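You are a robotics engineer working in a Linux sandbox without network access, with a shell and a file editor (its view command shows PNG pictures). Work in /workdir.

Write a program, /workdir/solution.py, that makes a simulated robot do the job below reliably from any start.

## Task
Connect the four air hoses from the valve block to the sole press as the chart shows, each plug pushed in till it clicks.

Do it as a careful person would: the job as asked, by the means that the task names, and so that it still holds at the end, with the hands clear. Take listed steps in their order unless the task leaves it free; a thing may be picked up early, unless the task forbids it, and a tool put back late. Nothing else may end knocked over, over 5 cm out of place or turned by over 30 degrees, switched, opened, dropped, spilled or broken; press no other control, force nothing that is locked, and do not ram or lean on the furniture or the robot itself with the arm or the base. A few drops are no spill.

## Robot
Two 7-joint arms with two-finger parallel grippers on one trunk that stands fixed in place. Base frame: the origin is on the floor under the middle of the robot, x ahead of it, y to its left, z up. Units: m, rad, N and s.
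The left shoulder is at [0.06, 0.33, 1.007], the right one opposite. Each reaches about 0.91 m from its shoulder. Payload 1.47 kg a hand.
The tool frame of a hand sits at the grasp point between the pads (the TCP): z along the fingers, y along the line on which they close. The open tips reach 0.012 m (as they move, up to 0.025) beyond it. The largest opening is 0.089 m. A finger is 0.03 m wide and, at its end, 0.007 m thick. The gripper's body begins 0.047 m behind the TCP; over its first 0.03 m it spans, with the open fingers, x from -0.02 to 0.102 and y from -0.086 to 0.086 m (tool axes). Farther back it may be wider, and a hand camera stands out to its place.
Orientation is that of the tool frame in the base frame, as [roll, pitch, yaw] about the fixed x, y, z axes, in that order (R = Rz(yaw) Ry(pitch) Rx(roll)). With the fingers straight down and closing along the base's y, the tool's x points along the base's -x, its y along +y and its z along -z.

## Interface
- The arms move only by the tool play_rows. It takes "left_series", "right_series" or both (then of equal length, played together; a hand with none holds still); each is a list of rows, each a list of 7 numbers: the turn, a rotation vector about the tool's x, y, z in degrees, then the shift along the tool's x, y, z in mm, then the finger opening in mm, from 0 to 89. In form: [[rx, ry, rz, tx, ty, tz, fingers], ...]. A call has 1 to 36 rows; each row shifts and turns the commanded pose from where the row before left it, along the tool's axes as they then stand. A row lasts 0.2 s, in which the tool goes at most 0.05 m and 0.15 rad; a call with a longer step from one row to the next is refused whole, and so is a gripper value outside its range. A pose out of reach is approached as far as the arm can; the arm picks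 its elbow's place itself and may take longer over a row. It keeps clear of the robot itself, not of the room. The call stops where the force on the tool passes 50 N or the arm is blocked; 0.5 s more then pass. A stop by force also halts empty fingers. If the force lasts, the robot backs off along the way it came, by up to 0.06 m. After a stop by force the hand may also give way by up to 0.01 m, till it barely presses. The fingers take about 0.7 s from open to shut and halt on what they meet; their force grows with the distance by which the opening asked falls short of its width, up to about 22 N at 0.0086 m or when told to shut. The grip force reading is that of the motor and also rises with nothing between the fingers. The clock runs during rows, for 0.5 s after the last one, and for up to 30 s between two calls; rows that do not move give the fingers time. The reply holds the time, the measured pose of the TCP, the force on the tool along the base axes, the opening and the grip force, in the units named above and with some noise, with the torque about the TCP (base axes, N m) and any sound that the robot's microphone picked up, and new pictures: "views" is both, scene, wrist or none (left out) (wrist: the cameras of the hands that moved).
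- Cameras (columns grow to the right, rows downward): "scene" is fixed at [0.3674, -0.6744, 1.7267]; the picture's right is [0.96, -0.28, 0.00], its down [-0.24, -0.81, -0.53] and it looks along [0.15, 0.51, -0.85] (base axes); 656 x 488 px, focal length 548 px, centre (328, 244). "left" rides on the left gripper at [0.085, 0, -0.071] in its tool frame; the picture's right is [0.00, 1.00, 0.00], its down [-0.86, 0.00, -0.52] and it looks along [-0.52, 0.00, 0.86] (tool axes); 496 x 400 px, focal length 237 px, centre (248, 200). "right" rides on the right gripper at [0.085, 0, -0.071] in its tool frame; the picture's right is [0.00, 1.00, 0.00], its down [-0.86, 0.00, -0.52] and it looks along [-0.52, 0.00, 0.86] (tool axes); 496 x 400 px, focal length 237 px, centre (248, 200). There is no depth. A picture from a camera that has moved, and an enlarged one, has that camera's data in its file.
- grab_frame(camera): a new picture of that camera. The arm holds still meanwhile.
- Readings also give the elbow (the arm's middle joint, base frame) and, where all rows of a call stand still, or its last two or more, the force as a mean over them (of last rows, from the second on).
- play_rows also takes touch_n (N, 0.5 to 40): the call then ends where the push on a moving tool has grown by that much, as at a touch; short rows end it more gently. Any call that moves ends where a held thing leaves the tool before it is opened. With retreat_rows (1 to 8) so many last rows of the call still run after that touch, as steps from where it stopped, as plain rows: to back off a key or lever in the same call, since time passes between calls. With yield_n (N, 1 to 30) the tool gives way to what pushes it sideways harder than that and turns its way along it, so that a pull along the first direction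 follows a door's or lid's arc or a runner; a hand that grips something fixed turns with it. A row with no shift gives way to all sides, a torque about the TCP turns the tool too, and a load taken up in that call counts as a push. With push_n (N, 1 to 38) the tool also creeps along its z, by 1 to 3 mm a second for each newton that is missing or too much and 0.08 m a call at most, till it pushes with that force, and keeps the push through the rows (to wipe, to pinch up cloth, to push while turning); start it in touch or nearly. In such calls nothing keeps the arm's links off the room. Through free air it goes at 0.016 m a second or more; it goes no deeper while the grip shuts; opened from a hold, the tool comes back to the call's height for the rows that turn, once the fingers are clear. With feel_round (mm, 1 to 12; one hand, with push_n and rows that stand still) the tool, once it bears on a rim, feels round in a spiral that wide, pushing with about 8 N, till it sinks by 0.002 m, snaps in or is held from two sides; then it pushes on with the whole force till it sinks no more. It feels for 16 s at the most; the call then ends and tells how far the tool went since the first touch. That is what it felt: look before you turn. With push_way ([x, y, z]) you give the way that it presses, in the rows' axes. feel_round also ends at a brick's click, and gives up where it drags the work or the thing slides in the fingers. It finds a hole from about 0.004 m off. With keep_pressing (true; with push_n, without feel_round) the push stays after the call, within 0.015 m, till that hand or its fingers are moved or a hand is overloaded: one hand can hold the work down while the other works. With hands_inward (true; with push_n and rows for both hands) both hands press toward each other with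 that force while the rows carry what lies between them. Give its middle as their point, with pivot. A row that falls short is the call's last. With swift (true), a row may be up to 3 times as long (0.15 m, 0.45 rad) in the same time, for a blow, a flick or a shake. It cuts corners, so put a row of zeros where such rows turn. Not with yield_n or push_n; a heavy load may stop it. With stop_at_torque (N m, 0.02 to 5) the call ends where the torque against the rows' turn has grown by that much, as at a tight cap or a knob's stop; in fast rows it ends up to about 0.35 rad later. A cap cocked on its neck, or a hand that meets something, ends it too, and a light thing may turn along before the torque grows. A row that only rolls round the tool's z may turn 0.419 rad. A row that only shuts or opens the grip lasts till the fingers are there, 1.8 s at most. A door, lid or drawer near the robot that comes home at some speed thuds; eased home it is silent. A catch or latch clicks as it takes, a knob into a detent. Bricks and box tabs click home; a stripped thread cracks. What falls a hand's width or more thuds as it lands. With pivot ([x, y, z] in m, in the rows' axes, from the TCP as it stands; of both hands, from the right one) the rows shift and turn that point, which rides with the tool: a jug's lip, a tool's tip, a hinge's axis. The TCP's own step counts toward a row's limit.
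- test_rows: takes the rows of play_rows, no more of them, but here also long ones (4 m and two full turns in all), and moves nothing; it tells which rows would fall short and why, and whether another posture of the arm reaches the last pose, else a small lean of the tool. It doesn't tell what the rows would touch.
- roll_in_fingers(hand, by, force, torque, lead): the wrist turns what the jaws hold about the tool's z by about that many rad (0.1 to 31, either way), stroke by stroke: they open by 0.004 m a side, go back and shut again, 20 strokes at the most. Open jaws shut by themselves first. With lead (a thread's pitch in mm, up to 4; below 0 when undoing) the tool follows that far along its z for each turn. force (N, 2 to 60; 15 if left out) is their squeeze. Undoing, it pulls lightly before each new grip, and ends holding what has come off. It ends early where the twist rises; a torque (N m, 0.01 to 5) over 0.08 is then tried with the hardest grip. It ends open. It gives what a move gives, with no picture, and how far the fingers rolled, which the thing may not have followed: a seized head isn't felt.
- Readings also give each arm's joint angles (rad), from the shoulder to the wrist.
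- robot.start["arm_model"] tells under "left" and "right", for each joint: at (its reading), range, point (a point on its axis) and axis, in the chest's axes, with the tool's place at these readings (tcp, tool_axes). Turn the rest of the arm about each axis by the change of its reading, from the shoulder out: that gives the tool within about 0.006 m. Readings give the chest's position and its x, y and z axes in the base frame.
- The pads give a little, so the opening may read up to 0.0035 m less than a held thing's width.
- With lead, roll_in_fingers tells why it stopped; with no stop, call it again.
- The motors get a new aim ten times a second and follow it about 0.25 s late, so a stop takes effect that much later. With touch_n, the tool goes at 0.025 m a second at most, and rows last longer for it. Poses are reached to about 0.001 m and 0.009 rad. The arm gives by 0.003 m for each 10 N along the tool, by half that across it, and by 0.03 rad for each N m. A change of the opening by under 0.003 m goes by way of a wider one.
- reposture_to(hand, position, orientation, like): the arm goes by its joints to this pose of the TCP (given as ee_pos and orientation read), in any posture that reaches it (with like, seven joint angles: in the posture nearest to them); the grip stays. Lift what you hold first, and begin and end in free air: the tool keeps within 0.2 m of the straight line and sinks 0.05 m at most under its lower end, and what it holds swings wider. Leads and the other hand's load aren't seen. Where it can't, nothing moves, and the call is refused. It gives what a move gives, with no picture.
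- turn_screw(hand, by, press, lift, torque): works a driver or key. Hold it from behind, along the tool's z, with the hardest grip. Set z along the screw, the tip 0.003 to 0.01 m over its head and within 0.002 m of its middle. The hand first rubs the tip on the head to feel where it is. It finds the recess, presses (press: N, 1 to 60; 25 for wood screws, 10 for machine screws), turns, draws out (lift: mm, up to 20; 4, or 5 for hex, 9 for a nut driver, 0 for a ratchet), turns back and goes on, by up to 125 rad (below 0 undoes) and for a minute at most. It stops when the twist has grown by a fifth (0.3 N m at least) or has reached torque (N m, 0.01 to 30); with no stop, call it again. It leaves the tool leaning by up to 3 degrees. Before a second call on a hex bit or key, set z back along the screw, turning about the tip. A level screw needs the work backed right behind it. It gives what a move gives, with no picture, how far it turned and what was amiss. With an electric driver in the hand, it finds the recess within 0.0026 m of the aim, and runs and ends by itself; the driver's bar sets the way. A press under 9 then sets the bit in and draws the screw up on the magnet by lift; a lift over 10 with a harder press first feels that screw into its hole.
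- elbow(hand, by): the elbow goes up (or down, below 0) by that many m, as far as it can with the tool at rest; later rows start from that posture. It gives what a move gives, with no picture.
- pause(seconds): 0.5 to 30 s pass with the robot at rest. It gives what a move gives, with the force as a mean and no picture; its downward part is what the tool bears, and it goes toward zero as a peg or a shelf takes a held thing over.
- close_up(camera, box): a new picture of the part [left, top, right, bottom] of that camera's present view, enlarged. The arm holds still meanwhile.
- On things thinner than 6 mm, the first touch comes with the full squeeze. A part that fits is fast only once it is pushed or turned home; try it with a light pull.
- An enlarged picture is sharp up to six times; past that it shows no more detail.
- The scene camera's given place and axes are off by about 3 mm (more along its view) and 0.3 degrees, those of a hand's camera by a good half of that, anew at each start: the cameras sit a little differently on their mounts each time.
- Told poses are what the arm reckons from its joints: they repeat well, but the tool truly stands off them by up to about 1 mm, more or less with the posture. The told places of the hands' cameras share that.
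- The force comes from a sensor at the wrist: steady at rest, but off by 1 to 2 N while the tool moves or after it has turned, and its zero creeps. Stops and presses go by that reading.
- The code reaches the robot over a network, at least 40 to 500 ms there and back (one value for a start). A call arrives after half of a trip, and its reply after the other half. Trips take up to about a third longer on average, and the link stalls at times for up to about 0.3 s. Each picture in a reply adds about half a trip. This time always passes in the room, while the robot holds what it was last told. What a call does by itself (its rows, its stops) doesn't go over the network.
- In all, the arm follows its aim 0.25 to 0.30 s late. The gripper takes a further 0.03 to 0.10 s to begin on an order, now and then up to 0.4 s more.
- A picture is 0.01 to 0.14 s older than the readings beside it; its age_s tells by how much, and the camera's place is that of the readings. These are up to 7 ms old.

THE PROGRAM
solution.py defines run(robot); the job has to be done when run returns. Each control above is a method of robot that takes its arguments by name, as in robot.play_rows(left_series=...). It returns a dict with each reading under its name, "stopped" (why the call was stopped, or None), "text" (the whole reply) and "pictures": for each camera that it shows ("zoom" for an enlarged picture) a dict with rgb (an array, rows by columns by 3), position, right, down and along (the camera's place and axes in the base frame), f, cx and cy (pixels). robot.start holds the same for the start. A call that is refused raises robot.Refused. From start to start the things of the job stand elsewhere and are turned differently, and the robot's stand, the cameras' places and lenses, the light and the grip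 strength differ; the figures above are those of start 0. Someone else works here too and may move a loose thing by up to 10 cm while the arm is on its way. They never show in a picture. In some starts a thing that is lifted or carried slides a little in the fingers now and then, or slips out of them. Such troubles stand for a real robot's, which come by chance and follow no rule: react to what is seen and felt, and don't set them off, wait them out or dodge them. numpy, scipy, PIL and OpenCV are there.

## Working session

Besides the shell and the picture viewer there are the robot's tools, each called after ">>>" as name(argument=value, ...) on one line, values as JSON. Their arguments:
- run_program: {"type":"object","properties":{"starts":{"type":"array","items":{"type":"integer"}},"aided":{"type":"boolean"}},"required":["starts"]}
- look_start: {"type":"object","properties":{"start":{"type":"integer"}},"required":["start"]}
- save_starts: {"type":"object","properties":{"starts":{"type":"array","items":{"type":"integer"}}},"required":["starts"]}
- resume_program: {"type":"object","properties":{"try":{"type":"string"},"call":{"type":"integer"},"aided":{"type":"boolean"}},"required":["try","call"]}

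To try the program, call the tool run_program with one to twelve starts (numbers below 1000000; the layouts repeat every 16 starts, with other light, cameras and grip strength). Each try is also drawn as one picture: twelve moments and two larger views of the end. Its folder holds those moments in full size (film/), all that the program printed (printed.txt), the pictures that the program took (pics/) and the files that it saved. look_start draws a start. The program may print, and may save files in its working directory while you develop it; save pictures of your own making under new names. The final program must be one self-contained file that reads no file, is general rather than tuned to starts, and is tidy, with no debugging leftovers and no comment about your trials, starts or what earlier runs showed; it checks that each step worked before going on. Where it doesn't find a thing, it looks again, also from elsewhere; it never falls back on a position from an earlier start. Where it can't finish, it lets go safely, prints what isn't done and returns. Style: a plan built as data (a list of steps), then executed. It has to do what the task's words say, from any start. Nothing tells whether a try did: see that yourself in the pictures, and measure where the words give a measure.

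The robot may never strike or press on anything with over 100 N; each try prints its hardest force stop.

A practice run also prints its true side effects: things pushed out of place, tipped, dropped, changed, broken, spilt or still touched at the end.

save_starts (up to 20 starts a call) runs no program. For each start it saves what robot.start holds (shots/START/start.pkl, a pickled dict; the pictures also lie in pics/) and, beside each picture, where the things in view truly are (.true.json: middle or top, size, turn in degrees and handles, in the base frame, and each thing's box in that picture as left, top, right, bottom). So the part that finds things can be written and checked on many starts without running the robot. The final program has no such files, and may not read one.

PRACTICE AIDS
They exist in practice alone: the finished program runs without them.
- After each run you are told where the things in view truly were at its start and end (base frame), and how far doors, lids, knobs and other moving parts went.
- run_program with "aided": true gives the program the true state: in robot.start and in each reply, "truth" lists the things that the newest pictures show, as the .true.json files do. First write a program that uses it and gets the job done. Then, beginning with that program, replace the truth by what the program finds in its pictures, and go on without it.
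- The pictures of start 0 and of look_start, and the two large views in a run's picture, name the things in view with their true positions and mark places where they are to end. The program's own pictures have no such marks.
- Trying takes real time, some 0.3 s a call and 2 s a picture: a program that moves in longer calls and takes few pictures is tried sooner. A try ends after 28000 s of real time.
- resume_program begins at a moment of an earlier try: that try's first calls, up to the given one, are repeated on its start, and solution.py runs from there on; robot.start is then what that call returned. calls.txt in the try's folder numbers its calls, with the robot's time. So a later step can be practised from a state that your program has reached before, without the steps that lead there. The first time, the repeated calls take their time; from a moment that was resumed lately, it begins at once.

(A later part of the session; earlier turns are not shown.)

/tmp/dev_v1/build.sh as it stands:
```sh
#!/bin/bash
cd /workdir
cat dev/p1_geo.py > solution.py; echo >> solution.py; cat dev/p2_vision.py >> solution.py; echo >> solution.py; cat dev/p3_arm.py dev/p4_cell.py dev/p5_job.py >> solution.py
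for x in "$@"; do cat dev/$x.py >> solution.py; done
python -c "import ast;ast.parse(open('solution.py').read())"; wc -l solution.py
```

```bash
cd /workdir; cat dev/p4_cell.py
```

```text
# ---------------------------------------------------------------- the work place

LEANS = np.radians((45, 53, 38))        # of the fingers against the plug's axis
GRIP_STATION = 0.003                    # where along the plug the fingers' corner passes its axis
GRIP_DEPTH = 0.006                      # and by how much
DEEP_GRIP = 0.008
SHALLOW_GRIP = 0.0035                   # stays above a hose that lies beside the plug
GRIP_OPENING = 0.024
SIDE_SHIFTS = [(0, 0), (0.0025, 0), (-0.0025, 0)]      # of a grasp, across and along the plug
BODY_SHIFTS = [(aside, along) for along in (0, 0.006, -0.006) for aside, _ in SIDE_SHIFTS]
NECK_SHIFTS = [(2 * aside, -0.032) for aside, _ in SIDE_SHIFTS]
FINGER_ROOM = GRIP_OPENING / 2 + FINGER_THICK
FINGER_CORNER = np.array([-FINGER_HALF, 0, FINGER_END])
PIN_LENGTH = TIP - COLLAR
ARCH_LOSS = 0.1                         # of a hose's reach, as it rises from an upright plug
STROKE = 0.04                           # by which the fingertips rake a plug
STRIP = -0.19                           # the free strip before the fixtures, from the press's middle
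STAGING, LOOKOUT, LIFT, HOVER = 0.26, 0.13, 0.07, 0.05      # heights over a grasp or a seat

# The hand behind the fingers as balls (x, y, z, radius) in tool axes.
HAND_BALLS = np.array(
    [(0, side * y, z, r) for side in (-1, 1) for y, z, r in ((25, -25, 17), (42, -48, 22), (22, -70, 28))]
    + [(0, 0, -100, 44), (0, 0, -138, 48), (0, 0, -178, 42), (0, 0, -220, 48), (0, 0, -265, 55),
       (-47, 0, -100, 27), (92, 0, -82, 21), (68, 0, -100, 12), (48, 0, -116, 12)]) / 1000

Route = namedtuple("Route", "cost arm joints lean side poses")


def best_first(choices):
    """Tuples in the order of their first item, a cost."""
    return sorted(choices, key=lambda choice: choice[0])


def grasp_for(plug, lean, depth=GRIP_DEPTH):
    """The tool pose that takes a lying plug, leaning back over its hose (below 0: over its pin)."""
    lying = axes_from(np.sign(lean) * plug.axes[:, 2], UP)
    axes = lying @ turn(-abs(lean) * LEFT)
    station = np.interp(abs(lean), (max(LEANS), np.pi / 2), (GRIP_STATION, -FINGER_HALF))
    return Pose(plug.place + lying @ (-depth, 0, station) - axes @ FINGER_CORNER, axes)


def lookout_for(arm, grasp):
    """The pose over a grasp from which the camera sees the plug clear of the fingers."""
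    return arm.drawn_in(shifted(grasp, LOOKOUT * UP + 0.04 * np.cross(grasp.axes[:, 1], UP)))


def descents(arm, grasp):
    """The tracks of joint angles on which an arm gets from high over a grasp down to it."""
    high = arm.drawn_in(shifted(grasp, STAGING * UP))
    way = [high] + subdivide(high, [lookout_for(arm, grasp), shifted(grasp, LIFT * UP), grasp], 0.04)
    return list(filter(None, (arm.follow(joints, way) for joints in arm.postures(high))))


def held_at(lean, depth):
    """The pose in the hand of a plug that is taken so."""
    plug = Pose(np.zeros(3), axes_from(AHEAD, UP))
    return compose(inverse(grasp_for(plug, lean, depth)), plug)


def seat_for(socket, held, side):
    """The tool pose, with the hand toward the heading side, at which a held plug is home."""
    axes = axes_from(-UP, toward(side)) @ axes_from(held.axes[:, 2], -UP).T
    return Pose(socket - axes @ placed(held, COLLAR * UP), axes)


def in_pads(held):
    """A plug's pose in the hand once the pads have squeezed it into their middle."""
    return Pose(held.place * (1, 0, 1), axes_from(held.axes[:, 2] * (1, 0, 1), held.axes[:, 0]))


def grip_depth(held):
    """How far the fingers' corner reaches past a held plug's axis."""
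    return (held.place - FINGER_CORNER) @ axes_from(held.axes[:, 2], -UP)[:, 0]


def carry_path(start, end, yaw, arch, via=()):
    """The poses from start to end, turning by yaw about the vertical and passing arch over the end."""
    corners = np.array([start.place, *via, end.place])[:, :2]
    run = np.r_[0, np.cumsum(length(np.diff(corners, axis=0)))]
    count = 2 + int(max(run[-1] / 0.025, np.hypot(yaw, np.pi / 2) / 0.09))
    unturned = Pose(end.place, turn(-yaw * UP) @ end.axes)
    top = max(start.place[2], end.place[2] + arch)
    poses = []
    for part in np.linspace(0, 1, count):
        place = [np.interp(part * run[-1], run, column) for column in corners.T]
        height = np.interp(part, (0, 0.25, 0.85, 1), (start.place[2], top, top, end.place[2]))
        poses.append(Pose(np.r_[place, height], turn(part * yaw * UP) @ between(start, unturned, part).axes))
    return poses


class Bench:
    """The fixtures, what is plugged into them, and the ways of a hand among them."""

    def __init__(self, valves, press):
        self.level = (valves.place[2] + press.place[2]) / 2
        self.fixtures = [(VALVE_BLOCK, valves), (SOLE_PRESS, press)]
        self.ports = {name: placed(pose, port) for fixture, pose in self.fixtures
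                      for name, port in fixture["ports"].items()}
        self.plugged = {}           # port: colour
        self.strip = compose(press, Pose(np.array([STRIP, 0.17, FLAT]), np.eye(3)))

    def gap(self, points):
        """The distance of points from the fixtures with their sockets and seated plugs."""
        tops = [port + (COLLAR - BOOT) * (name in self.plugged) * UP for name, port in self.ports.items()]
        off = points[..., None, :] - tops
        gaps = [np.hypot(*np.maximum(0, [length(off[..., :2]) - SOCKET_RADIUS, off[..., 2]])).min(-1)]
        for fixture, pose in self.fixtures:
            x0, x1, y0, y1, top = np.array(fixture["boxes"]).T
            x, y, z = np.moveaxis(placed(inverse(pose), points)[..., None], -2, 0)
            outside = np.maximum(0, [np.maximum(x0 - x, x - x1), np.maximum(y0 - y, y - y1), z - top])
            gaps.append(np.linalg.norm(outside, axis=0).min(-1))
        return np.min(gaps, axis=0)

    def hose_gap(self, points):
        """The distance of points from where the connected hoses roughly hang."""
        line = [np.zeros((1, 3))]
        for first, last in itertools.combinations(self.plugged, 2):
            if self.plugged[first] == self.plugged[last]:
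                line += [np.linspace(self.ports[first], self.ports[last], 25) + rise * UP for rise in (0.04, 0.07)]
        return length(points[..., None, :] - np.concatenate(line)).min(-1)

    def hand_gaps(self, poses):
        """At each pose, how far the hand's body is from anything solid, and from the hoses."""
        balls = np.array([placed(pose, HAND_BALLS[:, :3]) for pose in poses])
        solid = np.minimum(self.gap(balls), balls[..., 2] - self.level)
        return (solid - HAND_BALLS[:, 3]).min(1), (self.hose_gap(balls) - HAND_BALLS[:, 3]).min(1)

    def finger_gap(self, poses, opening):
        skin = [(x, side * (opening / 2 + thick), z) for x in np.linspace(-FINGER_HALF, FINGER_HALF, 5)
                for z in (FINGER_END, 0.017, 0.01, -0.005, -0.02) for side in (-1, 1)
                for thick in (0, FINGER_THICK if z > 0.01 else 0.013)]
        return self.gap(np.array([placed(pose, skin) for pose in poses])).min()

    def arm_gap(self, arm, track):
        """How near the hand and the forearm come to anything solid in these postures."""
        poses, pivots, _ = zip(*(arm.forward(joints) for joints in track))
        forearm = np.array([np.linspace(points[3], points[5], 7) for points in pivots])
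        return min(self.hand_gaps(poses)[0].min(), np.minimum(self.gap(forearm), forearm[..., 2] - self.level).min() - 0.065)

    def leeway(self, grasp, opening=GRIP_OPENING):
        """How far the fingers and the hand stay from anything solid on their way down to a grasp."""
        way = [shifted(grasp, rise * UP) for rise in (0.004, 0.015, 0.04, 0.08)]
        return min(self.finger_gap(way, opening), self.hand_gaps(way)[0].min() / 2)

    def free_grasp(self, plug, lean, shifts):
        """The grasp for a plug, with one of the shifts where a fixture is near; None if there is no room."""
        axes = axes_from(plug.axes[:, 2], UP)
        grasps = [shifted(grasp_for(plug, lean), axes @ (0, *shift)) for shift in shifts]
        leeways = np.minimum([self.leeway(grasp) for grasp in grasps], 0.004)
        best = np.argmax(leeways - 0.06 * length(shifts) + (leeways > 0.001))
        return grasps[best] if leeways[best] > 0.001 else None

    def can_seat(self, seat, held):
        """Whether a plug held so can be pushed home: enough of it in the pads, and room for the hand."""
        return grip_depth(held) > 0.002 and self.finger_gap([seat], 2 * CORNER + 0.002) > 0 and self.hand_gaps([seat])[0][0] > 0

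    def is_loose(self, tail):
        return all(length(tail - self.ports[name]) > 0.001 for name in self.plugged)

    def detour(self, start, socket, tail):
        """Where to draw a hose first, so that its loose tail isn't dragged in among the fixtures."""
        span, via = length(tail - start), []
        dragged = socket + (span - ARCH_LOSS) * unit(tail - socket)
        if self.is_loose(tail) and self.gap(np.r_[dragged[:2], tail[2]]) < 0.07:
            first, last = placed(inverse(self.strip), [start, tail])[:, 1]
            for distance in np.arange(0.02, 0.42, 0.01):
                if length(tail - socket) < span - 0.7 * ARCH_LOSS:
                    return via
                via = [placed(self.strip, (-0.02, first + distance * np.sign(first - last), 0))]
                tail = via[0] + min(span, length(tail - via[0])) * unit(tail - via[0])
        return []

    def carries(self, grasp, held, port, tail):
        """The free ways (cost, side, poses) from a grasp to over a port, best first.

        tail is where the hose leads; the hand stays on the other side of the plug.
        """
        socket, start = self.ports[port], shifted(grasp, LIFT * UP)
        via = self.detour(grasp.place, socket, tail)
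        pointing = heading(grasp.axes @ held.axes[:, 2])
        found = []
        for side in np.radians(np.arange(90, 271, 10)):
            seat = seat_for(socket, held, side)
            solid, soft = self.hand_gaps([seat, shifted(seat, 0.04 * UP), shifted(seat, -0.06 * seat.axes[:, 2])])
            if solid.min() < 0.004:
                continue
            apart = abs(wrap(heading(tail - socket) - side))
            cost = (0.3 * abs(wrap(side - np.pi)) + 3 * max(0, 1.9 - apart) ** 2
                    + 100 * max(0, 0.015 - solid.min()) + 40 * max(0, 0.02 - soft.min()))
            for yaw in wrap(side - pointing) + 2 * np.pi * np.array([-1, 0, 1]):
                ways = []
                for arch in (0.01, 0.05, 0.09) if abs(yaw) < 4 else ():
                    poses = carry_path(start, shifted(seat, HOVER * UP), yaw, arch, via)
                    pins = np.array([placed(compose(pose, held), TIP * UP) for pose in poses])
                    solid_way, soft_way = self.hand_gaps(poses)
                    bearing = np.unwrap([heading(tail - pin) for pin in pins]) - np.linspace(pointing, pointing + yaw, len(pins))
                    if solid_way.min() > 0.012 and self.gap(pins).min() > 0.025:
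                        brush = min(soft_way.min(), self.hose_gap(pins[:-3]).min() - 0.02)
                        ways.append((cost + 0.2 * abs(yaw) + 5 * arch + 40 * max(0, 0.015 - brush)
                                     + 4 * max(0, 0.8 - np.abs(wrap(bearing[len(pins) // 3:])).min()), side, poses))
                found += best_first(ways)[:1]
        return best_first(found)

    def routes(self, arm, descent, lean, carries):
        """The carries that this arm can make at the end of this descent, best first."""
        found = []
        for cost, side, poses in carries:
            if found and cost > min(route.cost for route in found) + 0.5:
                break
            track = arm.follow(descent[-1], poses + [shifted(poses[-1], -(HOVER + 0.01) * UP)])
            if track and self.arm_gap(arm, track[-2::-4]) > 0.01:
                strain = max(map(arm.strain, descent + track)) + arm.strain(track[-1])
                jerk = np.abs(np.diff(descent + track[1:-1], axis=0)).max()
                found.append(Route(cost + strain + 3 * jerk, arm, descent[0], lean, side, poses))
        return best_first(found)

    def best_routes(self, arms, plug, port, tail):
        """The best route for each hand, lean and posture that can take this plug to the port."""
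        found = []
        for rank, lean in enumerate(LEANS):
            grasp = self.free_grasp(plug, lean, SIDE_SHIFTS)
            carries = grasp and self.carries(grasp, held_at(lean, GRIP_DEPTH), port, tail)
            for arm in arms if carries else ():
                for descent in descents(arm, grasp):
                    routes = self.routes(arm, descent, lean, carries)
                    found += [route._replace(cost=route.cost + rank) for route in routes[:1]]
            if found and min(route.cost for route in found) < 5:
                break
        return best_first(found)

    def rests(self, plug, tail, lead, clutter):
        """Poses on the free strip for a plug, about lead away from its tail, the best first."""
        grid = itertools.product(np.arange(-0.05, 0.035, 0.01), np.arange(-0.5, 0.51, 0.02), (0,))
        spots = placed(self.strip, list(grid))
        ways = unit((spots - tail) * (0.3, 1, 0))
        bodies = spots + np.array([-0.015, 0, 0.015])[:, None, None] * ways
        room = KDTree(np.r_[clutter, [-UP]]).query(bodies)[0].min(0)
        beyond = length(spots - tail) - max(length(plug.place - tail), length(lead))
        cost = (0.5 * length(spots - plug.place) + np.abs(beyond + 0.02)
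                + 40 * np.maximum(0, beyond) * (not self.is_loose(tail))
                + 30 * np.maximum(0, 0.026 - room) + 5 * np.maximum(0, 0.045 - room)
                + 10 * np.maximum(0, 0.04 - self.gap(spots))
                + 4 * np.maximum(0, 0.09 - self.gap(spots + 0.08 * UP))
                + 4 * np.maximum(0, 0.12 - (spots - tail) @ unit(lead)))
        return [Pose(spots[k], axes_from(ways[k], UP)) for k in cost.argsort()[[0, 2, 6]]]

    def removals(self, arms, plug, rests, shifts):
        """The routes that lift an awkward plug from any side to over one of the rests, best first."""
        found = []
        for lean in np.radians((88, -88, 70, -70, 50, -50, 40)):
            grasp = self.free_grasp(plug, lean, shifts)
            if grasp is None:
                continue
            start = shifted(grasp, LIFT * UP)
            hold = compose(inverse(Pose(plug.place, axes_from(plug.axes[:, 2], UP))), grasp)
            risk = (25 * max(0, 0.02 - self.hand_gaps([grasp, start])[1].min()) - 0.7 * abs(lean)
                    + 150 * max(0, 0.007 - self.leeway(grasp))
                    + 15 * length(grasp.place - grasp_for(plug, lean).place))
            ways = []
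            for rest in rests:
                end = shifted(compose(rest, hold), LIFT * UP)
                yaw = wrap(heading(rest.axes[:, 2]) - heading(plug.axes[:, 2]))
                paths = [carry_path(start, end, yaw, arch) for arch in (0, 0.05, 0.1)]
                ways += [poses for poses in paths if self.finger_gap(poses[1:], GRIP_OPENING) > 0.008][:1]
            for arm in arms if ways else ():
                for descent, (rank, poses) in itertools.product(descents(arm, grasp), enumerate(ways)):
                    track = arm.follow(descent[-1], poses + [shifted(poses[-1], -LIFT * UP)])
                    if track and self.arm_gap(arm, (descent + track)[::3]) > 0:
                        cost = max(map(arm.strain, descent + track)) + risk + 0.3 * rank
                        found.append(Route(cost, arm, descent[0], lean, None, poses))
        return best_first(found)

    def strokes(self, arms, plug):
        """The routes on which shut fingers draw across a plug's top and away from the fixtures, best first."""
        top, found = plug.place + (FLAT + FINGER_END) * UP, []
        for angle, start in itertools.product(np.radians(np.arange(0, 360, 20)), (-0.005, 0.003, 0.011)):
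            way = toward(angle)
            poses = [Pose(top + (start + run) * way, axes_from(-UP, way)) for run in np.linspace(0, STROKE, 4)]
            if min(self.leeway(pose, 0) for pose in poses) > 0.001:
                found.append((start - min(0.03, self.gap(plug.place + 0.7 * STROKE * way)) + 0.003 * way[0]
                              + 0.02 * abs(way @ plug.axes[:, 2]), poses))
        return [Route(cost, arm, descent[0], None, None, poses) for cost, poses in best_first(found)[:3]
                for arm in arms for descent in descents(arm, poses[0]) if arm.follow(descent[-1], poses)]
```

```bash
cd /workdir; bash dev/build.sh hook; cat dev/p3_arm.py; cat dev/hook.py
```

```text
1657 solution.py

# ---------------------------------------------------------------- the arms

MOST_ROWS = 36
WRIST, EASY_REACH = 0.25, 0.685     # the wrist lies so far behind the TCP, and at most so far from the shoulder


class Arm:
    """One arm: its kinematics, its moves and its camera."""

    def __init__(self, robot, name):
        self.robot, self.name, self.reply = robot, name, robot.start
        model = robot.start["arm_model"][name]
        chest = Pose(np.array(robot.start["chest position"]), np.array(robot.start["chest axes"]).T)
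        tool_x, _, tool_z = np.array(model["tool_axes"]) @ chest.axes.T
        self.model_joints = np.array(model["at"])
        self.model_tool = Pose(placed(chest, model["tcp"]), axes_from(tool_z, tool_x))
        self.pivots = placed(chest, model["point"])
        self.hinges = unit(np.array(model["axis"]) @ chest.axes.T)
        self.low, self.high = np.array(model["range"]).T
        self.shoulder = self.pivots[0]
        self.aim, self.opening, self.heard = self.pose, WIDE_OPEN, ""
        self.first_shot = robot.start["pictures"][name]
        self.gains, self.offset = grey_gains(self.first_shot["rgb"]), np.zeros(3)

    def reading(self, what):
        return np.array(self.reply[f"{self.name}_{what}"], float)

    @property
    def pose(self):
        return Pose(self.reading("ee_pos"), Rotation.from_euler("xyz", self.reading("orientation")).as_matrix())

    @property
    def joints(self):
        return self.reading("joint angles")

    @property
    def force(self):
        return self.reading("mean force" if f"{self.name}_mean force" in self.reply else "ft_force")

    @property
    def holding(self):
        return self.opening == 0 and self.reading("grip_width") > 2 * FLAT - 0.003

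    @property
    def empty(self):
        return self.reading("grip_width") < 0.001

    # Kinematics.

    def forward(self, joints):
        """The tool's pose at these joint angles, with each joint's point and axis."""
        axes, shift = np.eye(3), np.zeros(3)
        pivots, hinges = np.empty((7, 3)), np.empty((7, 3))
        for k, change in enumerate(joints - self.model_joints):
            pivots[k], hinges[k] = axes @ self.pivots[k] + shift, axes @ self.hinges[k]
            axes = axes @ turn(change * self.hinges[k])
            shift = pivots[k] - axes @ self.pivots[k]
        return compose(Pose(shift, axes), self.model_tool), pivots, hinges

    def solve(self, goal, joints, rounds=40):
        """The joint angles nearest to the given ones that reach goal, or None."""
        for _ in range(rounds):
            pose, pivots, hinges = self.forward(joints)
            miss = np.r_[goal.place - pose.place, 0.3 * turn_vector(goal.axes @ pose.axes.T)]
            if miss @ miss < 1e-6:
                return joints
            slopes = np.hstack([np.cross(hinges, pose.place - pivots), 0.3 * hinges])
            step = slopes @ np.linalg.solve(slopes.T @ slopes + (1e-4 + 0.1 * miss @ miss) * np.eye(6), miss)
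            joints = np.clip(joints + step / max(1, np.abs(step).max() / 0.4), self.low + 0.05, self.high - 0.05)
        return None

    def strain(self, joints):
        """How awkward a posture is: joints near their ends, the elbow straight or swung out."""
        spare = np.minimum(joints - self.low, self.high - joints)
        return (np.sum(np.maximum(0, 1 - spare / 0.4) ** 2) * 3 + max(0, 1.2 - joints[3]) ** 2 * 4
                + (np.sin(joints[1]) * np.sin(joints[2])) ** 2 + 0.05 * joints[2] ** 2)

    def follow(self, joints, poses):
        """The joint angles at each of the poses, or None where the arm can't go smoothly."""
        track = [joints]
        for pose in poses:
            track.append(self.solve(pose, track[-1], 10))
            if track[-1] is None or np.abs(track[-1] - track[-2]).max() > 0.7:
                return None
        return track[1:]

    def drawn_in(self, goal):
        """The goal, moved toward the shoulder where the arm would be stretched."""
        wrist = placed(goal, -WRIST * UP) - self.shoulder
        over = length(wrist[:2]) - np.sqrt(max(0, EASY_REACH ** 2 - wrist[2] ** 2))
        return shifted(goal, -max(0, over) * toward(heading(wrist)))

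    def postures(self, goal):
        """The different postures with the elbow up that reach goal, easiest first."""
        wrist = placed(goal, -WRIST * UP) - self.shoulder
        found = []
        for forearm, bend in ((0, 1.3), (-1.6, 1.3), (1.6, 1.3), (0, -0.6)):
            seed = np.array([heading(wrist) * self.hinges[0, 2], 0.3, 0, 1.8, forearm, bend, 0])
            tool, _, hinges = self.forward(seed)
            seed[6] = wrap(turn_vector(goal.axes @ tool.axes.T) @ hinges[6])
            for roll in (seed[6], -2.6 * np.sign(seed[6])):
                joints = self.solve(goal, np.r_[seed[:6], roll])
                if joints is not None and all(np.abs(joints - other)[4:].max() > 0.8 for other in found):
                    found.append(joints)
        return sorted(found, key=self.strain)

    # Moves.

    def rows(self, poses):
        steps = [compose(inverse(a), b) for a, b in zip([self.aim] + poses, poses)]
        rows = [np.r_[np.degrees(turn_vector(step.axes)), 1000 * step.place, 1000 * self.opening] for step in steps]
        return {f"{self.name}_series": np.array(rows).tolist()}

    def reaches(self, poses):
        some = poses[::-1][::1 + len(poses) // MOST_ROWS][::-1]
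        try:
            return "fall short" not in self.robot.test_rows(**self.rows(some))["text"]
        except self.robot.Refused:
            return False

    def move(self, *goals, step=0.025, swing=0.1, still=0, touch=None):
        """Go straight through the goals; with touch, tells whether a touch of that force ended it."""
        poses = subdivide(self.aim, goals, step, swing) + [goals[-1]] * still
        options = {"touch_n": touch} if touch else {}
        for first in range(0, len(poses), MOST_ROWS):
            part = poses[first:first + MOST_ROWS]
            self.reply = self.robot.play_rows(**self.rows(part), **options)
            self.aim = part[-1]
            self.heard += self.reply.get("heard") or ""
            if self.reply["stopped"] or "out of reach" in self.reply["text"]:
                self.aim = self.pose
                if touch and self.reply["stopped"]:
                    return True
                raise Setback(self.reply["stopped"] or f"the {self.name} hand fell short")
        return False

    def settle(self, goal):
        """Go to goal in free air, and make up for what the joints leave short."""
        self.move(goal, step=0.015, still=1)
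        for _ in range(2):
            miss = goal.place - self.pose.place
            if length(miss) > 0.0005:
                self.move(Pose(self.aim.place + miss, goal.axes @ self.pose.axes.T @ self.aim.axes), still=1)

    def grip(self, opening):
        self.opening = opening
        self.move(self.aim, still=2)

    def reposture(self, joints):
        """Go to this posture by the joints; tells whether the robot found a way."""
        goal = self.forward(joints)[0]
        try:
            self.reply = self.robot.reposture_to(
                hand=self.name, position=goal.place.tolist(), like=joints.tolist(),
                orientation=Rotation.from_matrix(goal.axes).as_euler("xyz").tolist())
        except self.robot.Refused:
            return False
        self.aim = self.pose
        if self.reply["stopped"]:
            raise Setback(self.reply["stopped"])
        return True

    # The camera.

    def look(self, target=None, span=None):
        """A new picture; with target, an enlarged one that is about span wide at that point."""
        if target is None:
            return View(self.robot.grab_frame(camera=self.name)["pictures"][self.name], self.gains, self.offset)
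        shot = self.first_shot
        size = np.array(shot["rgb"].shape[1::-1])
        local = (placed(inverse(self.pose), target) - CAMERA_PLACE) @ CAMERA_AXES
        scale = shot["f"] / max(local[2], 0.05)
        half = size / 2 * np.clip(span * scale / size[0], 1 / 6, 1)
        middle = np.clip((shot["cx"], shot["cy"]) + scale * local[:2], half, size - half)
        reply = self.robot.close_up(camera=self.name, box=np.r_[middle - half, middle + half].tolist())
        return View(reply["pictures"]["zoom"], self.gains, self.offset)



# ======== DEV HOOK
import time, functools, pickle, traceback
np.set_printoptions(precision=4, suppress=True, linewidth=200)
import builtins, sys
_TR = open('trace.txt', 'w')
def print(*a):
    builtins.print(*a, file=_TR, flush=True)
    if sys.exc_info()[0] not in (None, Setback) and str(a[0]).startswith('Setback'): builtins.print(traceback.format_exc(), file=_TR)
    if str(a[0])[:1] not in ' #': builtins.print(*a)
def _f(x):
    if isinstance(x, Plug): return 'P(%s z=%s room %.3f)' % (x.place, x.axes[:, 2].round(3), x.room)
    if isinstance(x, Pose): return 'P(%s z=%s)' % (x.place, x.axes[:, 2].round(3))
    if isinstance(x, Route): return 'R(%s c%.1f l%d s%d)' % (x.arm.name, x.cost, round(np.degrees(x.lean or 0)), round(np.degrees(x.side or 0)))
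    if isinstance(x, Arm): return x.name
    if isinstance(x, View): return 'view'
    if isinstance(x, (list, tuple)): return '[' + ', '.join(_f(y) for y in x[:4]) + ']'
    if isinstance(x, (float, np.floating)): return '%.4f' % x
    return str(x)
class _Link:
    n = 0; clock = 0; detail = False
    def __init__(s, r): s.r = r; s.start = r.start; s.Refused = r.Refused
    def __getattr__(s, k):
        def call(**a):
            _Link.n += 1
            try: r = getattr(s.r, k)(**a)
            except s.Refused as e: _Link.n -= 1; print('   #%d REFUSED' % _Link.n, k, e); raise
            _Link.clock = r.get('clock', _Link.clock)
            if r.get('stopped') or r.get('heard') or 'short' in r['text']:
                print('   #%d' % _Link.n, k, r.get('stopped'), 'HEARD %s' % r['heard'] if r.get('heard') else '', [l for l in r['text'].split('\n') if 'short' in l])
            return r
        return call
def _trace(owner, name, args=()):
    f = getattr(owner, name) if owner else globals()[name]
    @functools.wraps(f)
    def g(*a, **k):
        r = f(*a, **k)
        print('  #%d t=%.0f' % (_Link.n, _Link.clock), name, *[_f(a[i]) for i in args], '->', _f(r)); return r
    setattr(owner, name, g) if owner else globals().__setitem__(name, g)
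for _n, _a in dict(survey=(), find_fixture=(), find_plugs=(1,), measure_plug=(2,), push_home=(), lay_down=(), draw_out=(), measure_held=(), line_up=(), push=(), lay_aside=(), rake=(), plug_in=(), inspect=()).items():
    if hasattr(Job, _n): _trace(Job, _n, _a)
_trace(Bench, 'best_routes'); _trace(None, 'mount_offset'); _trace(Bench, 'removals'); _trace(Bench, 'rests'); _trace(Bench, 'strokes')
_LOG = []
_fs = fit_shape
def fit_shape(views, colour, *a):
    r = _fs(views, colour, *a); _S.append(round(float(r[1]), 2))
    if colour == 'brass': print('     socket', r[0].place, _S.pop()); _LOG.append(('socket', _Link.n, a[1], r[0], views[-1].eye, views[-1].axes))
    return r
_S = []
_fp = fit_plug
def fit_plug(view, colour, guess, *a, **k):
    _S.clear(); r = _fp(view, colour, guess, *a, **k); print('     supports', _S); _LOG.append(('plug', _Link.n, guess, r, view.eye, view.axes, colour, a, k)); return r
_mv = Arm.move
def _move(s, *g, **k):
    r = _mv(s, *g, **k)
    if _Link.detail:
        print('      aim-pose', ((s.aim.place - s.pose.place) * 1000).round(1), 'pos', s.pose.place, 'F', s.force, 'w', s.reading('grip_width'), s.reading('grip_force'))
        _LOG.append(('move', _Link.n, s.name, tuple(s.aim), tuple(s.pose), s.joints, s.force, s.reading('torque')))
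    return r
Arm.move = _move
_gr = Arm.grip
def _grip(s, o):
    _gr(s, o)
    if o < .05: print('   #%d grip' % _Link.n, s.name, o, s.pose.place, 'w', s.reading('grip_width'), s.reading('grip_force'), 'q', s.joints.round(2))
Arm.grip = _grip
_pu = Job.push
def _push(s, *a):
    _Link.detail = True; _LOG.append(('push', _Link.n))
    try: return _pu(s, *a)
    finally: _Link.detail = False
Job.push = _push
_co = Job.connect
def _connect(s, step, *a):
    print('#%d t=%.0f STEP' % (_Link.n, _Link.clock), tuple(step))
    _LOG.append(('state', _Link.n, [tuple(p) for _, p in s.bench.fixtures], dict(s.bench.plugged), [(a.gains, a.offset) for a in s.arms], tuple(step)))
    return _co(s, step, *a)
Job.connect = _connect
_run = run
def run(robot):
    t = time.time()
    try: _run(_Link(robot))
    finally:
        print('calls', _Link.n, 'clock', _Link.clock, 'real %.0f' % (time.time() - t))
        pickle.dump([[tuple(y)[:2] if isinstance(y, (Pose, Plug)) else y for y in x] for x in _LOG], open('log.pkl', 'wb'))
```

>>> run_program(starts=[16,17,18,19,20,21,23,24])

```text
start 16: the program ran to its end; ended at 672 s after 416 calls; force stops 0; side effects: none; picture: runs/025_start16/film.png
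truly, at the start (base frame, m): green air hose middle [0.513, 0.108, 0.743]; green hose plug middle [0.475, 0.364, 0.747], turned -6.0 degrees; green hose plug middle [0.55, -0.151, 0.747], turned -8.0 degrees; red air hose middle [0.566, 0.103, 0.743]; red hose plug middle [0.566, 0.3, 0.747], turned -139.0 degrees; red hose plug middle [0.565, -0.095, 0.747], turned -127.0 degrees; blue air hose middle [0.48, 0.001, 0.743]; blue hose plug middle [0.534, 0.293, 0.747], turned 176.0 degrees; blue hose plug middle [0.456, -0.293, 0.747], turned 148.0 degrees; yellow air hose middle [0.523, -0.271, 0.743]; yellow hose plug middle [0.506, -0.064, 0.747], turned -132.0 degrees; yellow hose plug middle [0.539, -0.478, 0.747], turned -146.0 degrees
truly, at the end (base frame, m): green air hose middle [0.734, 0.025, 0.87]; green hose plug middle [0.654, 0.239, 0.812], turned -40.0 degrees; green hose plug middle [0.8, -0.19, 0.826], turned -170.0 degrees; red air hose middle [0.696, 0.075, 0.843]; red hose plug middle [0.654, 0.19, 0.811], turned -58.0 degrees; red hose plug middle [0.71, -0.017, 0.827], turned -151.0 degrees; blue air hose middle [0.722, -0.096, 0.849]; blue hose plug middle [0.655, 0.139, 0.811], turned -59.0 degrees; blue hose plug middle [0.714, -0.334, 0.827], turned -150.0 degrees; yellow air hose middle [0.679, -0.052, 0.875]; yellow hose plug middle [0.654, 0.09, 0.811], turned -80.0 degrees; yellow hose plug middle [0.62, -0.19, 0.827], turned -121.0 degrees
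Setback: the yellow plug doesn't lie as it was seen.
All four hoses are connected.
calls 416 clock 671.9 real 568

start 17: the program ran to its end; ended at 539 s after 338 calls; force stops 0; side effects: none; picture: runs/025_start17/film.png
truly, at the start (base frame, m): green air hose middle [0.45, -0.089, 0.743]; green hose plug middle [0.449, 0.178, 0.747], turned -3.0 degrees; green hose plug middle [0.454, -0.357, 0.747], turned 2.0 degrees; red air hose middle [0.55, 0.031, 0.743]; red hose plug middle [0.551, 0.229, 0.747], turned -143.0 degrees; red hose plug middle [0.55, -0.167, 0.747], turned -121.0 degrees; blue air hose middle [0.471, -0.182, 0.743]; blue hose plug middle [0.488, 0.115, 0.747], turned 167.0 degrees; blue hose plug middle [0.454, -0.48, 0.747], turned 168.0 degrees; yellow air hose middle [0.511, -0.204, 0.743]; yellow hose plug middle [0.51, 0.003, 0.747], turned -137.0 degrees; yellow hose plug middle [0.511, -0.412, 0.747], turned -150.0 degrees
truly, at the end (base frame, m): green air hose middle [0.732, -0.021, 0.872]; green hose plug middle [0.654, 0.19, 0.81], turned 61.0 degrees; green hose plug middle [0.8, -0.24, 0.826], turned -159.0 degrees; red air hose middle [0.727, 0.044, 0.863]; red hose plug middle [0.654, 0.14, 0.811], turned -50.0 degrees; red hose plug middle [0.71, -0.067, 0.827], turned -150.0 degrees; blue air hose middle [0.647, -0.158, 0.844]; blue hose plug middle [0.654, 0.088, 0.811], turned 49.0 degrees; blue hose plug middle [0.714, -0.383, 0.826], turned -132.0 degrees; yellow air hose middle [0.681, -0.101, 0.875]; yellow hose plug middle [0.654, 0.039, 0.811], turned -30.0 degrees; yellow hose plug middle [0.62, -0.24, 0.826], turned -131.0 degrees
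All four hoses are connected.
calls 338 clock 538.5 real 436

start 18: the program ran to its end; ended at 950 s after 486 calls; force stops 0; side effects: none; picture: runs/025_start18/film.png
truly, at the start (base frame, m): green air hose middle [0.374, 0.172, 0.744]; green hose plug middle [0.416, 0.435, 0.747], turned -150.0 degrees; green hose plug middle [0.33, -0.09, 0.747], turned 24.0 degrees; red air hose middle [0.466, 0.222, 0.743]; red hose plug middle [0.464, 0.42, 0.747], turned -142.0 degrees; red hose plug middle [0.469, 0.024, 0.747], turned -120.0 degrees; blue air hose middle [0.379, -0.054, 0.743]; blue hose plug middle [0.407, 0.24, 0.748], turned -105.0 degrees; blue hose plug middle [0.37, -0.351, 0.747], turned -170.0 degrees; yellow air hose middle [0.414, -0.219, 0.743]; yellow hose plug middle [0.403, -0.011, 0.747], turned -134.0 degrees; yellow hose plug middle [0.423, -0.426, 0.747], turned -147.0 degrees
truly, at the end (base frame, m): green air hose middle [0.605, 0.122, 0.866]; green hose plug middle [0.554, 0.339, 0.81], turned -160.0 degrees; green hose plug middle [0.7, -0.09, 0.826], turned -99.0 degrees; red air hose middle [0.576, 0.165, 0.854]; red hose plug middle [0.554, 0.29, 0.811], turned -41.0 degrees; red hose plug middle [0.61, 0.083, 0.827], turned 41.0 degrees; blue air hose middle [0.549, -0.008, 0.839]; blue hose plug middle [0.554, 0.239, 0.811], turned -51.0 degrees; blue hose plug middle [0.613, -0.232, 0.827], turned -136.0 degrees; yellow air hose middle [0.573, 0.053, 0.849]; yellow hose plug middle [0.555, 0.189, 0.811], turned -86.0 degrees; yellow hose plug middle [0.521, -0.09, 0.827], turned -111.0 degrees
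Setback: the left fingers shut on nothing.
Setback: the red plug slipped out of the fingers.
All four hoses are connected.
calls 485 clock 949.8 real 772

start 19: the program ran to its end; ended at 778 s after 397 calls; force stops 0; side effects: none; picture: runs/025_start19/film.png
truly, at the start (base frame, m): green air hose middle [0.5, 0.262, 0.747]; green hose plug middle [0.458, 0.513, 0.747], turned 1.0 degrees; green hose plug middle [0.411, 0.11, 0.747], turned 83.0 degrees; red air hose middle [0.567, 0.292, 0.743]; red hose plug middle [0.566, 0.49, 0.747], turned -147.0 degrees; red hose plug middle [0.567, 0.094, 0.747], turned -146.0 degrees; blue air hose middle [0.479, 0.117, 0.743]; blue hose plug middle [0.509, 0.412, 0.748], turned -102.0 degrees; blue hose plug middle [0.455, -0.18, 0.747], turned 175.0 degrees; yellow air hose middle [0.574, 0.025, 0.743]; yellow hose plug middle [0.579, 0.233, 0.747], turned -148.0 degrees; yellow hose plug middle [0.569, -0.183, 0.747], turned -157.0 degrees
truly, at the end (base frame, m): green air hose middle [0.7, 0.173, 0.861]; green hose plug middle [0.654, 0.389, 0.811], turned 91.0 degrees; green hose plug middle [0.8, -0.039, 0.827], turned -49.0 degrees; red air hose middle [0.675, 0.218, 0.849]; red hose plug middle [0.654, 0.34, 0.81], turned -50.0 degrees; red hose plug middle [0.71, 0.133, 0.826], turned 152.0 degrees; blue air hose middle [0.638, 0.042, 0.852]; blue hose plug middle [0.654, 0.288, 0.812], turned -42.0 degrees; blue hose plug middle [0.713, -0.182, 0.829], turned 176.0 degrees; yellow air hose middle [0.6, 0.094, 0.852]; yellow hose plug middle [0.654, 0.239, 0.811], turned -109.0 degrees; yellow hose plug middle [0.62, -0.04, 0.826], turned -106.0 degrees
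Setback: there is no room for the hand at the green plug.
Setback: there is no room for the hand at the green plug.
All four hoses are connected.
calls 397 clock 777.6 real 605

start 20: the program ran to its end; ended at 713 s after 409 calls; force stops 0; side effects: none; picture: runs/025_start20/film.png
truly, at the start (base frame, m): green air hose middle [0.482, 0.152, 0.743]; green hose plug middle [0.453, 0.418, 0.747], turned -31.0 degrees; green hose plug middle [0.516, -0.112, 0.747], turned -11.0 degrees; red air hose middle [0.519, 0.236, 0.743]; red hose plug middle [0.519, 0.434, 0.747], turned -141.0 degrees; red hose plug middle [0.521, 0.038, 0.747], turned -119.0 degrees; blue air hose middle [0.446, 0.0, 0.743]; blue hose plug middle [0.448, 0.298, 0.747], turned 173.0 degrees; blue hose plug middle [0.444, -0.298, 0.747], turned 13.0 degrees; yellow air hose middle [0.489, -0.237, 0.747]; yellow hose plug middle [0.575, -0.051, 0.763], turned 155.0 degrees; yellow hose plug middle [0.44, -0.436, 0.747], turned -139.0 degrees
truly, at the end (base frame, m): green air hose middle [0.682, 0.077, 0.877]; green hose plug middle [0.605, 0.289, 0.811], turned -40.0 degrees; green hose plug middle [0.749, -0.14, 0.827], turned -161.0 degrees; red air hose middle [0.677, 0.142, 0.865]; red hose plug middle [0.605, 0.24, 0.811], turned -49.0 degrees; red hose plug middle [0.66, 0.033, 0.826], turned -151.0 degrees; blue air hose middle [0.615, -0.056, 0.861]; blue hose plug middle [0.604, 0.19, 0.811], turned -53.0 degrees; blue hose plug middle [0.664, -0.283, 0.828], turned -139.0 degrees; yellow air hose middle [0.605, 0.004, 0.846]; yellow hose plug middle [0.604, 0.14, 0.811], turned -151.0 degrees; yellow hose plug middle [0.57, -0.14, 0.827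], turned -121.0 degrees
All four hoses are connected.
calls 409 clock 713.3 real 533

start 21: the program ran to its end; ended at 807 s after 409 calls; force stops 0; side effects: none; picture: runs/025_start21/film.png
truly, at the start (base frame, m): green air hose middle [0.349, 0.234, 0.743]; green hose plug middle [0.372, 0.501, 0.747], turned -8.0 degrees; green hose plug middle [0.327, -0.033, 0.747], turned -3.0 degrees; red air hose middle [0.453, 0.248, 0.743]; red hose plug middle [0.463, 0.446, 0.747], turned -146.0 degrees; red hose plug middle [0.445, 0.051, 0.747], turned -123.0 degrees; blue air hose middle [0.399, 0.152, 0.743]; blue hose plug middle [0.414, 0.45, 0.747], turned 167.0 degrees; blue hose plug middle [0.383, -0.145, 0.747], turned 168.0 degrees; yellow air hose middle [0.465, 0.001, 0.743]; yellow hose plug middle [0.487, 0.208, 0.747], turned -143.0 degrees; yellow hose plug middle [0.442, -0.205, 0.747], turned -156.0 degrees
truly, at the end (base frame, m): green air hose middle [0.633, 0.176, 0.876]; green hose plug middle [0.554, 0.389, 0.812], turned -9.0 degrees; green hose plug middle [0.699, -0.04, 0.827], turned 141.0 degrees; red air hose middle [0.627, 0.234, 0.869]; red hose plug middle [0.554, 0.34, 0.81], turned -40.0 degrees; red hose plug middle [0.61, 0.133, 0.828], turned 150.0 degrees; blue air hose middle [0.6, 0.05, 0.844]; blue hose plug middle [0.554, 0.289, 0.811], turned -40.0 degrees; blue hose plug middle [0.614, -0.183, 0.827], turned -130.0 degrees; yellow air hose middle [0.572, 0.101, 0.85]; yellow hose plug middle [0.554, 0.24, 0.811], turned -24.0 degrees; yellow hose plug middle [0.52, -0.04, 0.827], turned -110.0 degrees
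All four hoses are connected.
calls 408 clock 806.9 real 609

start 23: the program ran to its end; ended at 778 s after 429 calls; force stops 0; side effects: none; picture: runs/025_start23/film.png
truly, at the start (base frame, m): green air hose middle [0.492, 0.117, 0.744]; green hose plug middle [0.543, 0.377, 0.747], turned 148.0 degrees; green hose plug middle [0.385, -0.127, 0.747], turned -42.0 degrees; red air hose middle [0.485, 0.102, 0.743]; red hose plug middle [0.518, 0.297, 0.747], turned -152.0 degrees; red hose plug middle [0.453, -0.093, 0.747], turned -136.0 degrees; blue air hose middle [0.435, -0.064, 0.743]; blue hose plug middle [0.445, 0.234, 0.747], turned 167.0 degrees; blue hose plug middle [0.426, -0.362, 0.747], turned 157.0 degrees; yellow air hose middle [0.47, -0.291, 0.744]; yellow hose plug middle [0.342, -0.133, 0.747], turned 0.0 degrees; yellow hose plug middle [0.532, -0.484, 0.747], turned -170.0 degrees
truly, at the end (base frame, m): green air hose middle [0.661, 0.071, 0.867]; green hose plug middle [0.604, 0.288, 0.811], turned -51.0 degrees; green hose plug middle [0.75, -0.139, 0.827], turned 131.0 degrees; red air hose middle [0.606, 0.131, 0.862]; red hose plug middle [0.604, 0.24, 0.811], turned 10.0 degrees; red hose plug middle [0.661, 0.033, 0.827], turned -150.0 degrees; blue air hose middle [0.593, -0.058, 0.843]; blue hose plug middle [0.604, 0.189, 0.811], turned -60.0 degrees; blue hose plug middle [0.663, -0.282, 0.829], turned -137.0 degrees; yellow air hose middle [0.577, -0.001, 0.855]; yellow hose plug middle [0.604, 0.14, 0.81], turned 72.0 degrees; yellow hose plug middle [0.57, -0.14, 0.826], turned -92.0 degrees
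All four hoses are connected.
calls 429 clock 777.5 real 590

start 24: the program ran to its end; ended at 595 s after 332 calls; force stops 0; side effects: none; picture: runs/025_start24/film.png
truly, at the start (base frame, m): green air hose middle [0.449, -0.019, 0.743]; green hose plug middle [0.435, 0.248, 0.747], turned 0.0 degrees; green hose plug middle [0.465, -0.287, 0.747], turned 5.0 degrees; red air hose middle [0.559, 0.12, 0.743]; red hose plug middle [0.559, 0.317, 0.747], turned -143.0 degrees; red hose plug middle [0.561, -0.078, 0.747], turned -120.0 degrees; blue air hose middle [0.485, -0.142, 0.743]; blue hose plug middle [0.483, 0.156, 0.747], turned 171.0 degrees; blue hose plug middle [0.487, -0.44, 0.747], turned 171.0 degrees; yellow air hose middle [0.531, -0.22, 0.743]; yellow hose plug middle [0.538, -0.013, 0.747], turned -139.0 degrees; yellow hose plug middle [0.523, -0.428, 0.747], turned -152.0 degrees
truly, at the end (base frame, m): green air hose middle [0.732, 0.026, 0.876]; green hose plug middle [0.654, 0.239, 0.811], turned -50.0 degrees; green hose plug middle [0.8, -0.19, 0.826], turned -161.0 degrees; red air hose middle [0.725, 0.094, 0.872]; red hose plug middle [0.654, 0.19, 0.811], turned -60.0 degrees; red hose plug middle [0.709, -0.017, 0.827], turned -150.0 degrees; blue air hose middle [0.645, -0.108, 0.846]; blue hose plug middle [0.654, 0.138, 0.811], turned 48.0 degrees; blue hose plug middle [0.714, -0.332, 0.827], turned -139.0 degrees; yellow air hose middle [0.629, -0.056, 0.844]; yellow hose plug middle [0.654, 0.09, 0.811], turned -20.0 degrees; yellow hose plug middle [0.621, -0.19, 0.827], turned -120.0 degrees
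All four hoses are connected.
calls 332 clock 594.6 real 452
```

```bash
cd /workdir; cp -r dev/p?_*.py /tmp/; mkdir -p dev/v025; cp dev/p?_*.py dev/v025/; for s in 16 17 18 19 20 21 23 24; do echo "== $s: snaps $(grep -c 'HEARD.*snap' runs/025_start$s/trace.txt) ; $(grep 'push_home' runs/025_start$s/trace.txt | awk '{print $NF}' | tr '\n' ' ')"; grep 'HEARD' runs/025_start$s/trace.txt | grep -v snap; done; cat dev/brief.sh
```

```text
== 16: snaps 8 ; home home home home home jammed home home home 
== 17: snaps 8 ; home home home home home home home home 
== 18: snaps 8 ; home home home home home home home home 
== 19: snaps 8 ; home home home home home home home home 
== 20: snaps 8 ; home home home home home home home home 
== 21: snaps 8 ; home home home home home jammed home home home 
== 23: snaps 8 ; home home home home home home home home 
== 24: snaps 8 ; home home home home home home home home 
#!/bin/bash
# brief.sh RUNGLOB : the notable lines of tries
for d in /workdir/runs/$1*; do echo "== $d"; grep -E "STEP|Setback|REFUSED|HEARD|stopped|False|None$|Not done|All four|No hose|calls|Trace|Error|rake ->|removals|short" $d/trace.txt | grep -vE "None HEARD snap \[\]|as much as was asked.* got  \[\]|plug_in -> False|inspect ->" | cut -c1-${2:-170} | awk '/STEP/{printf "%s %s%s%s ", $1,$4,$5,""; nl=1; next} {if(nl)print ""; nl=0; print}' | head -${3:-40}; done
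```

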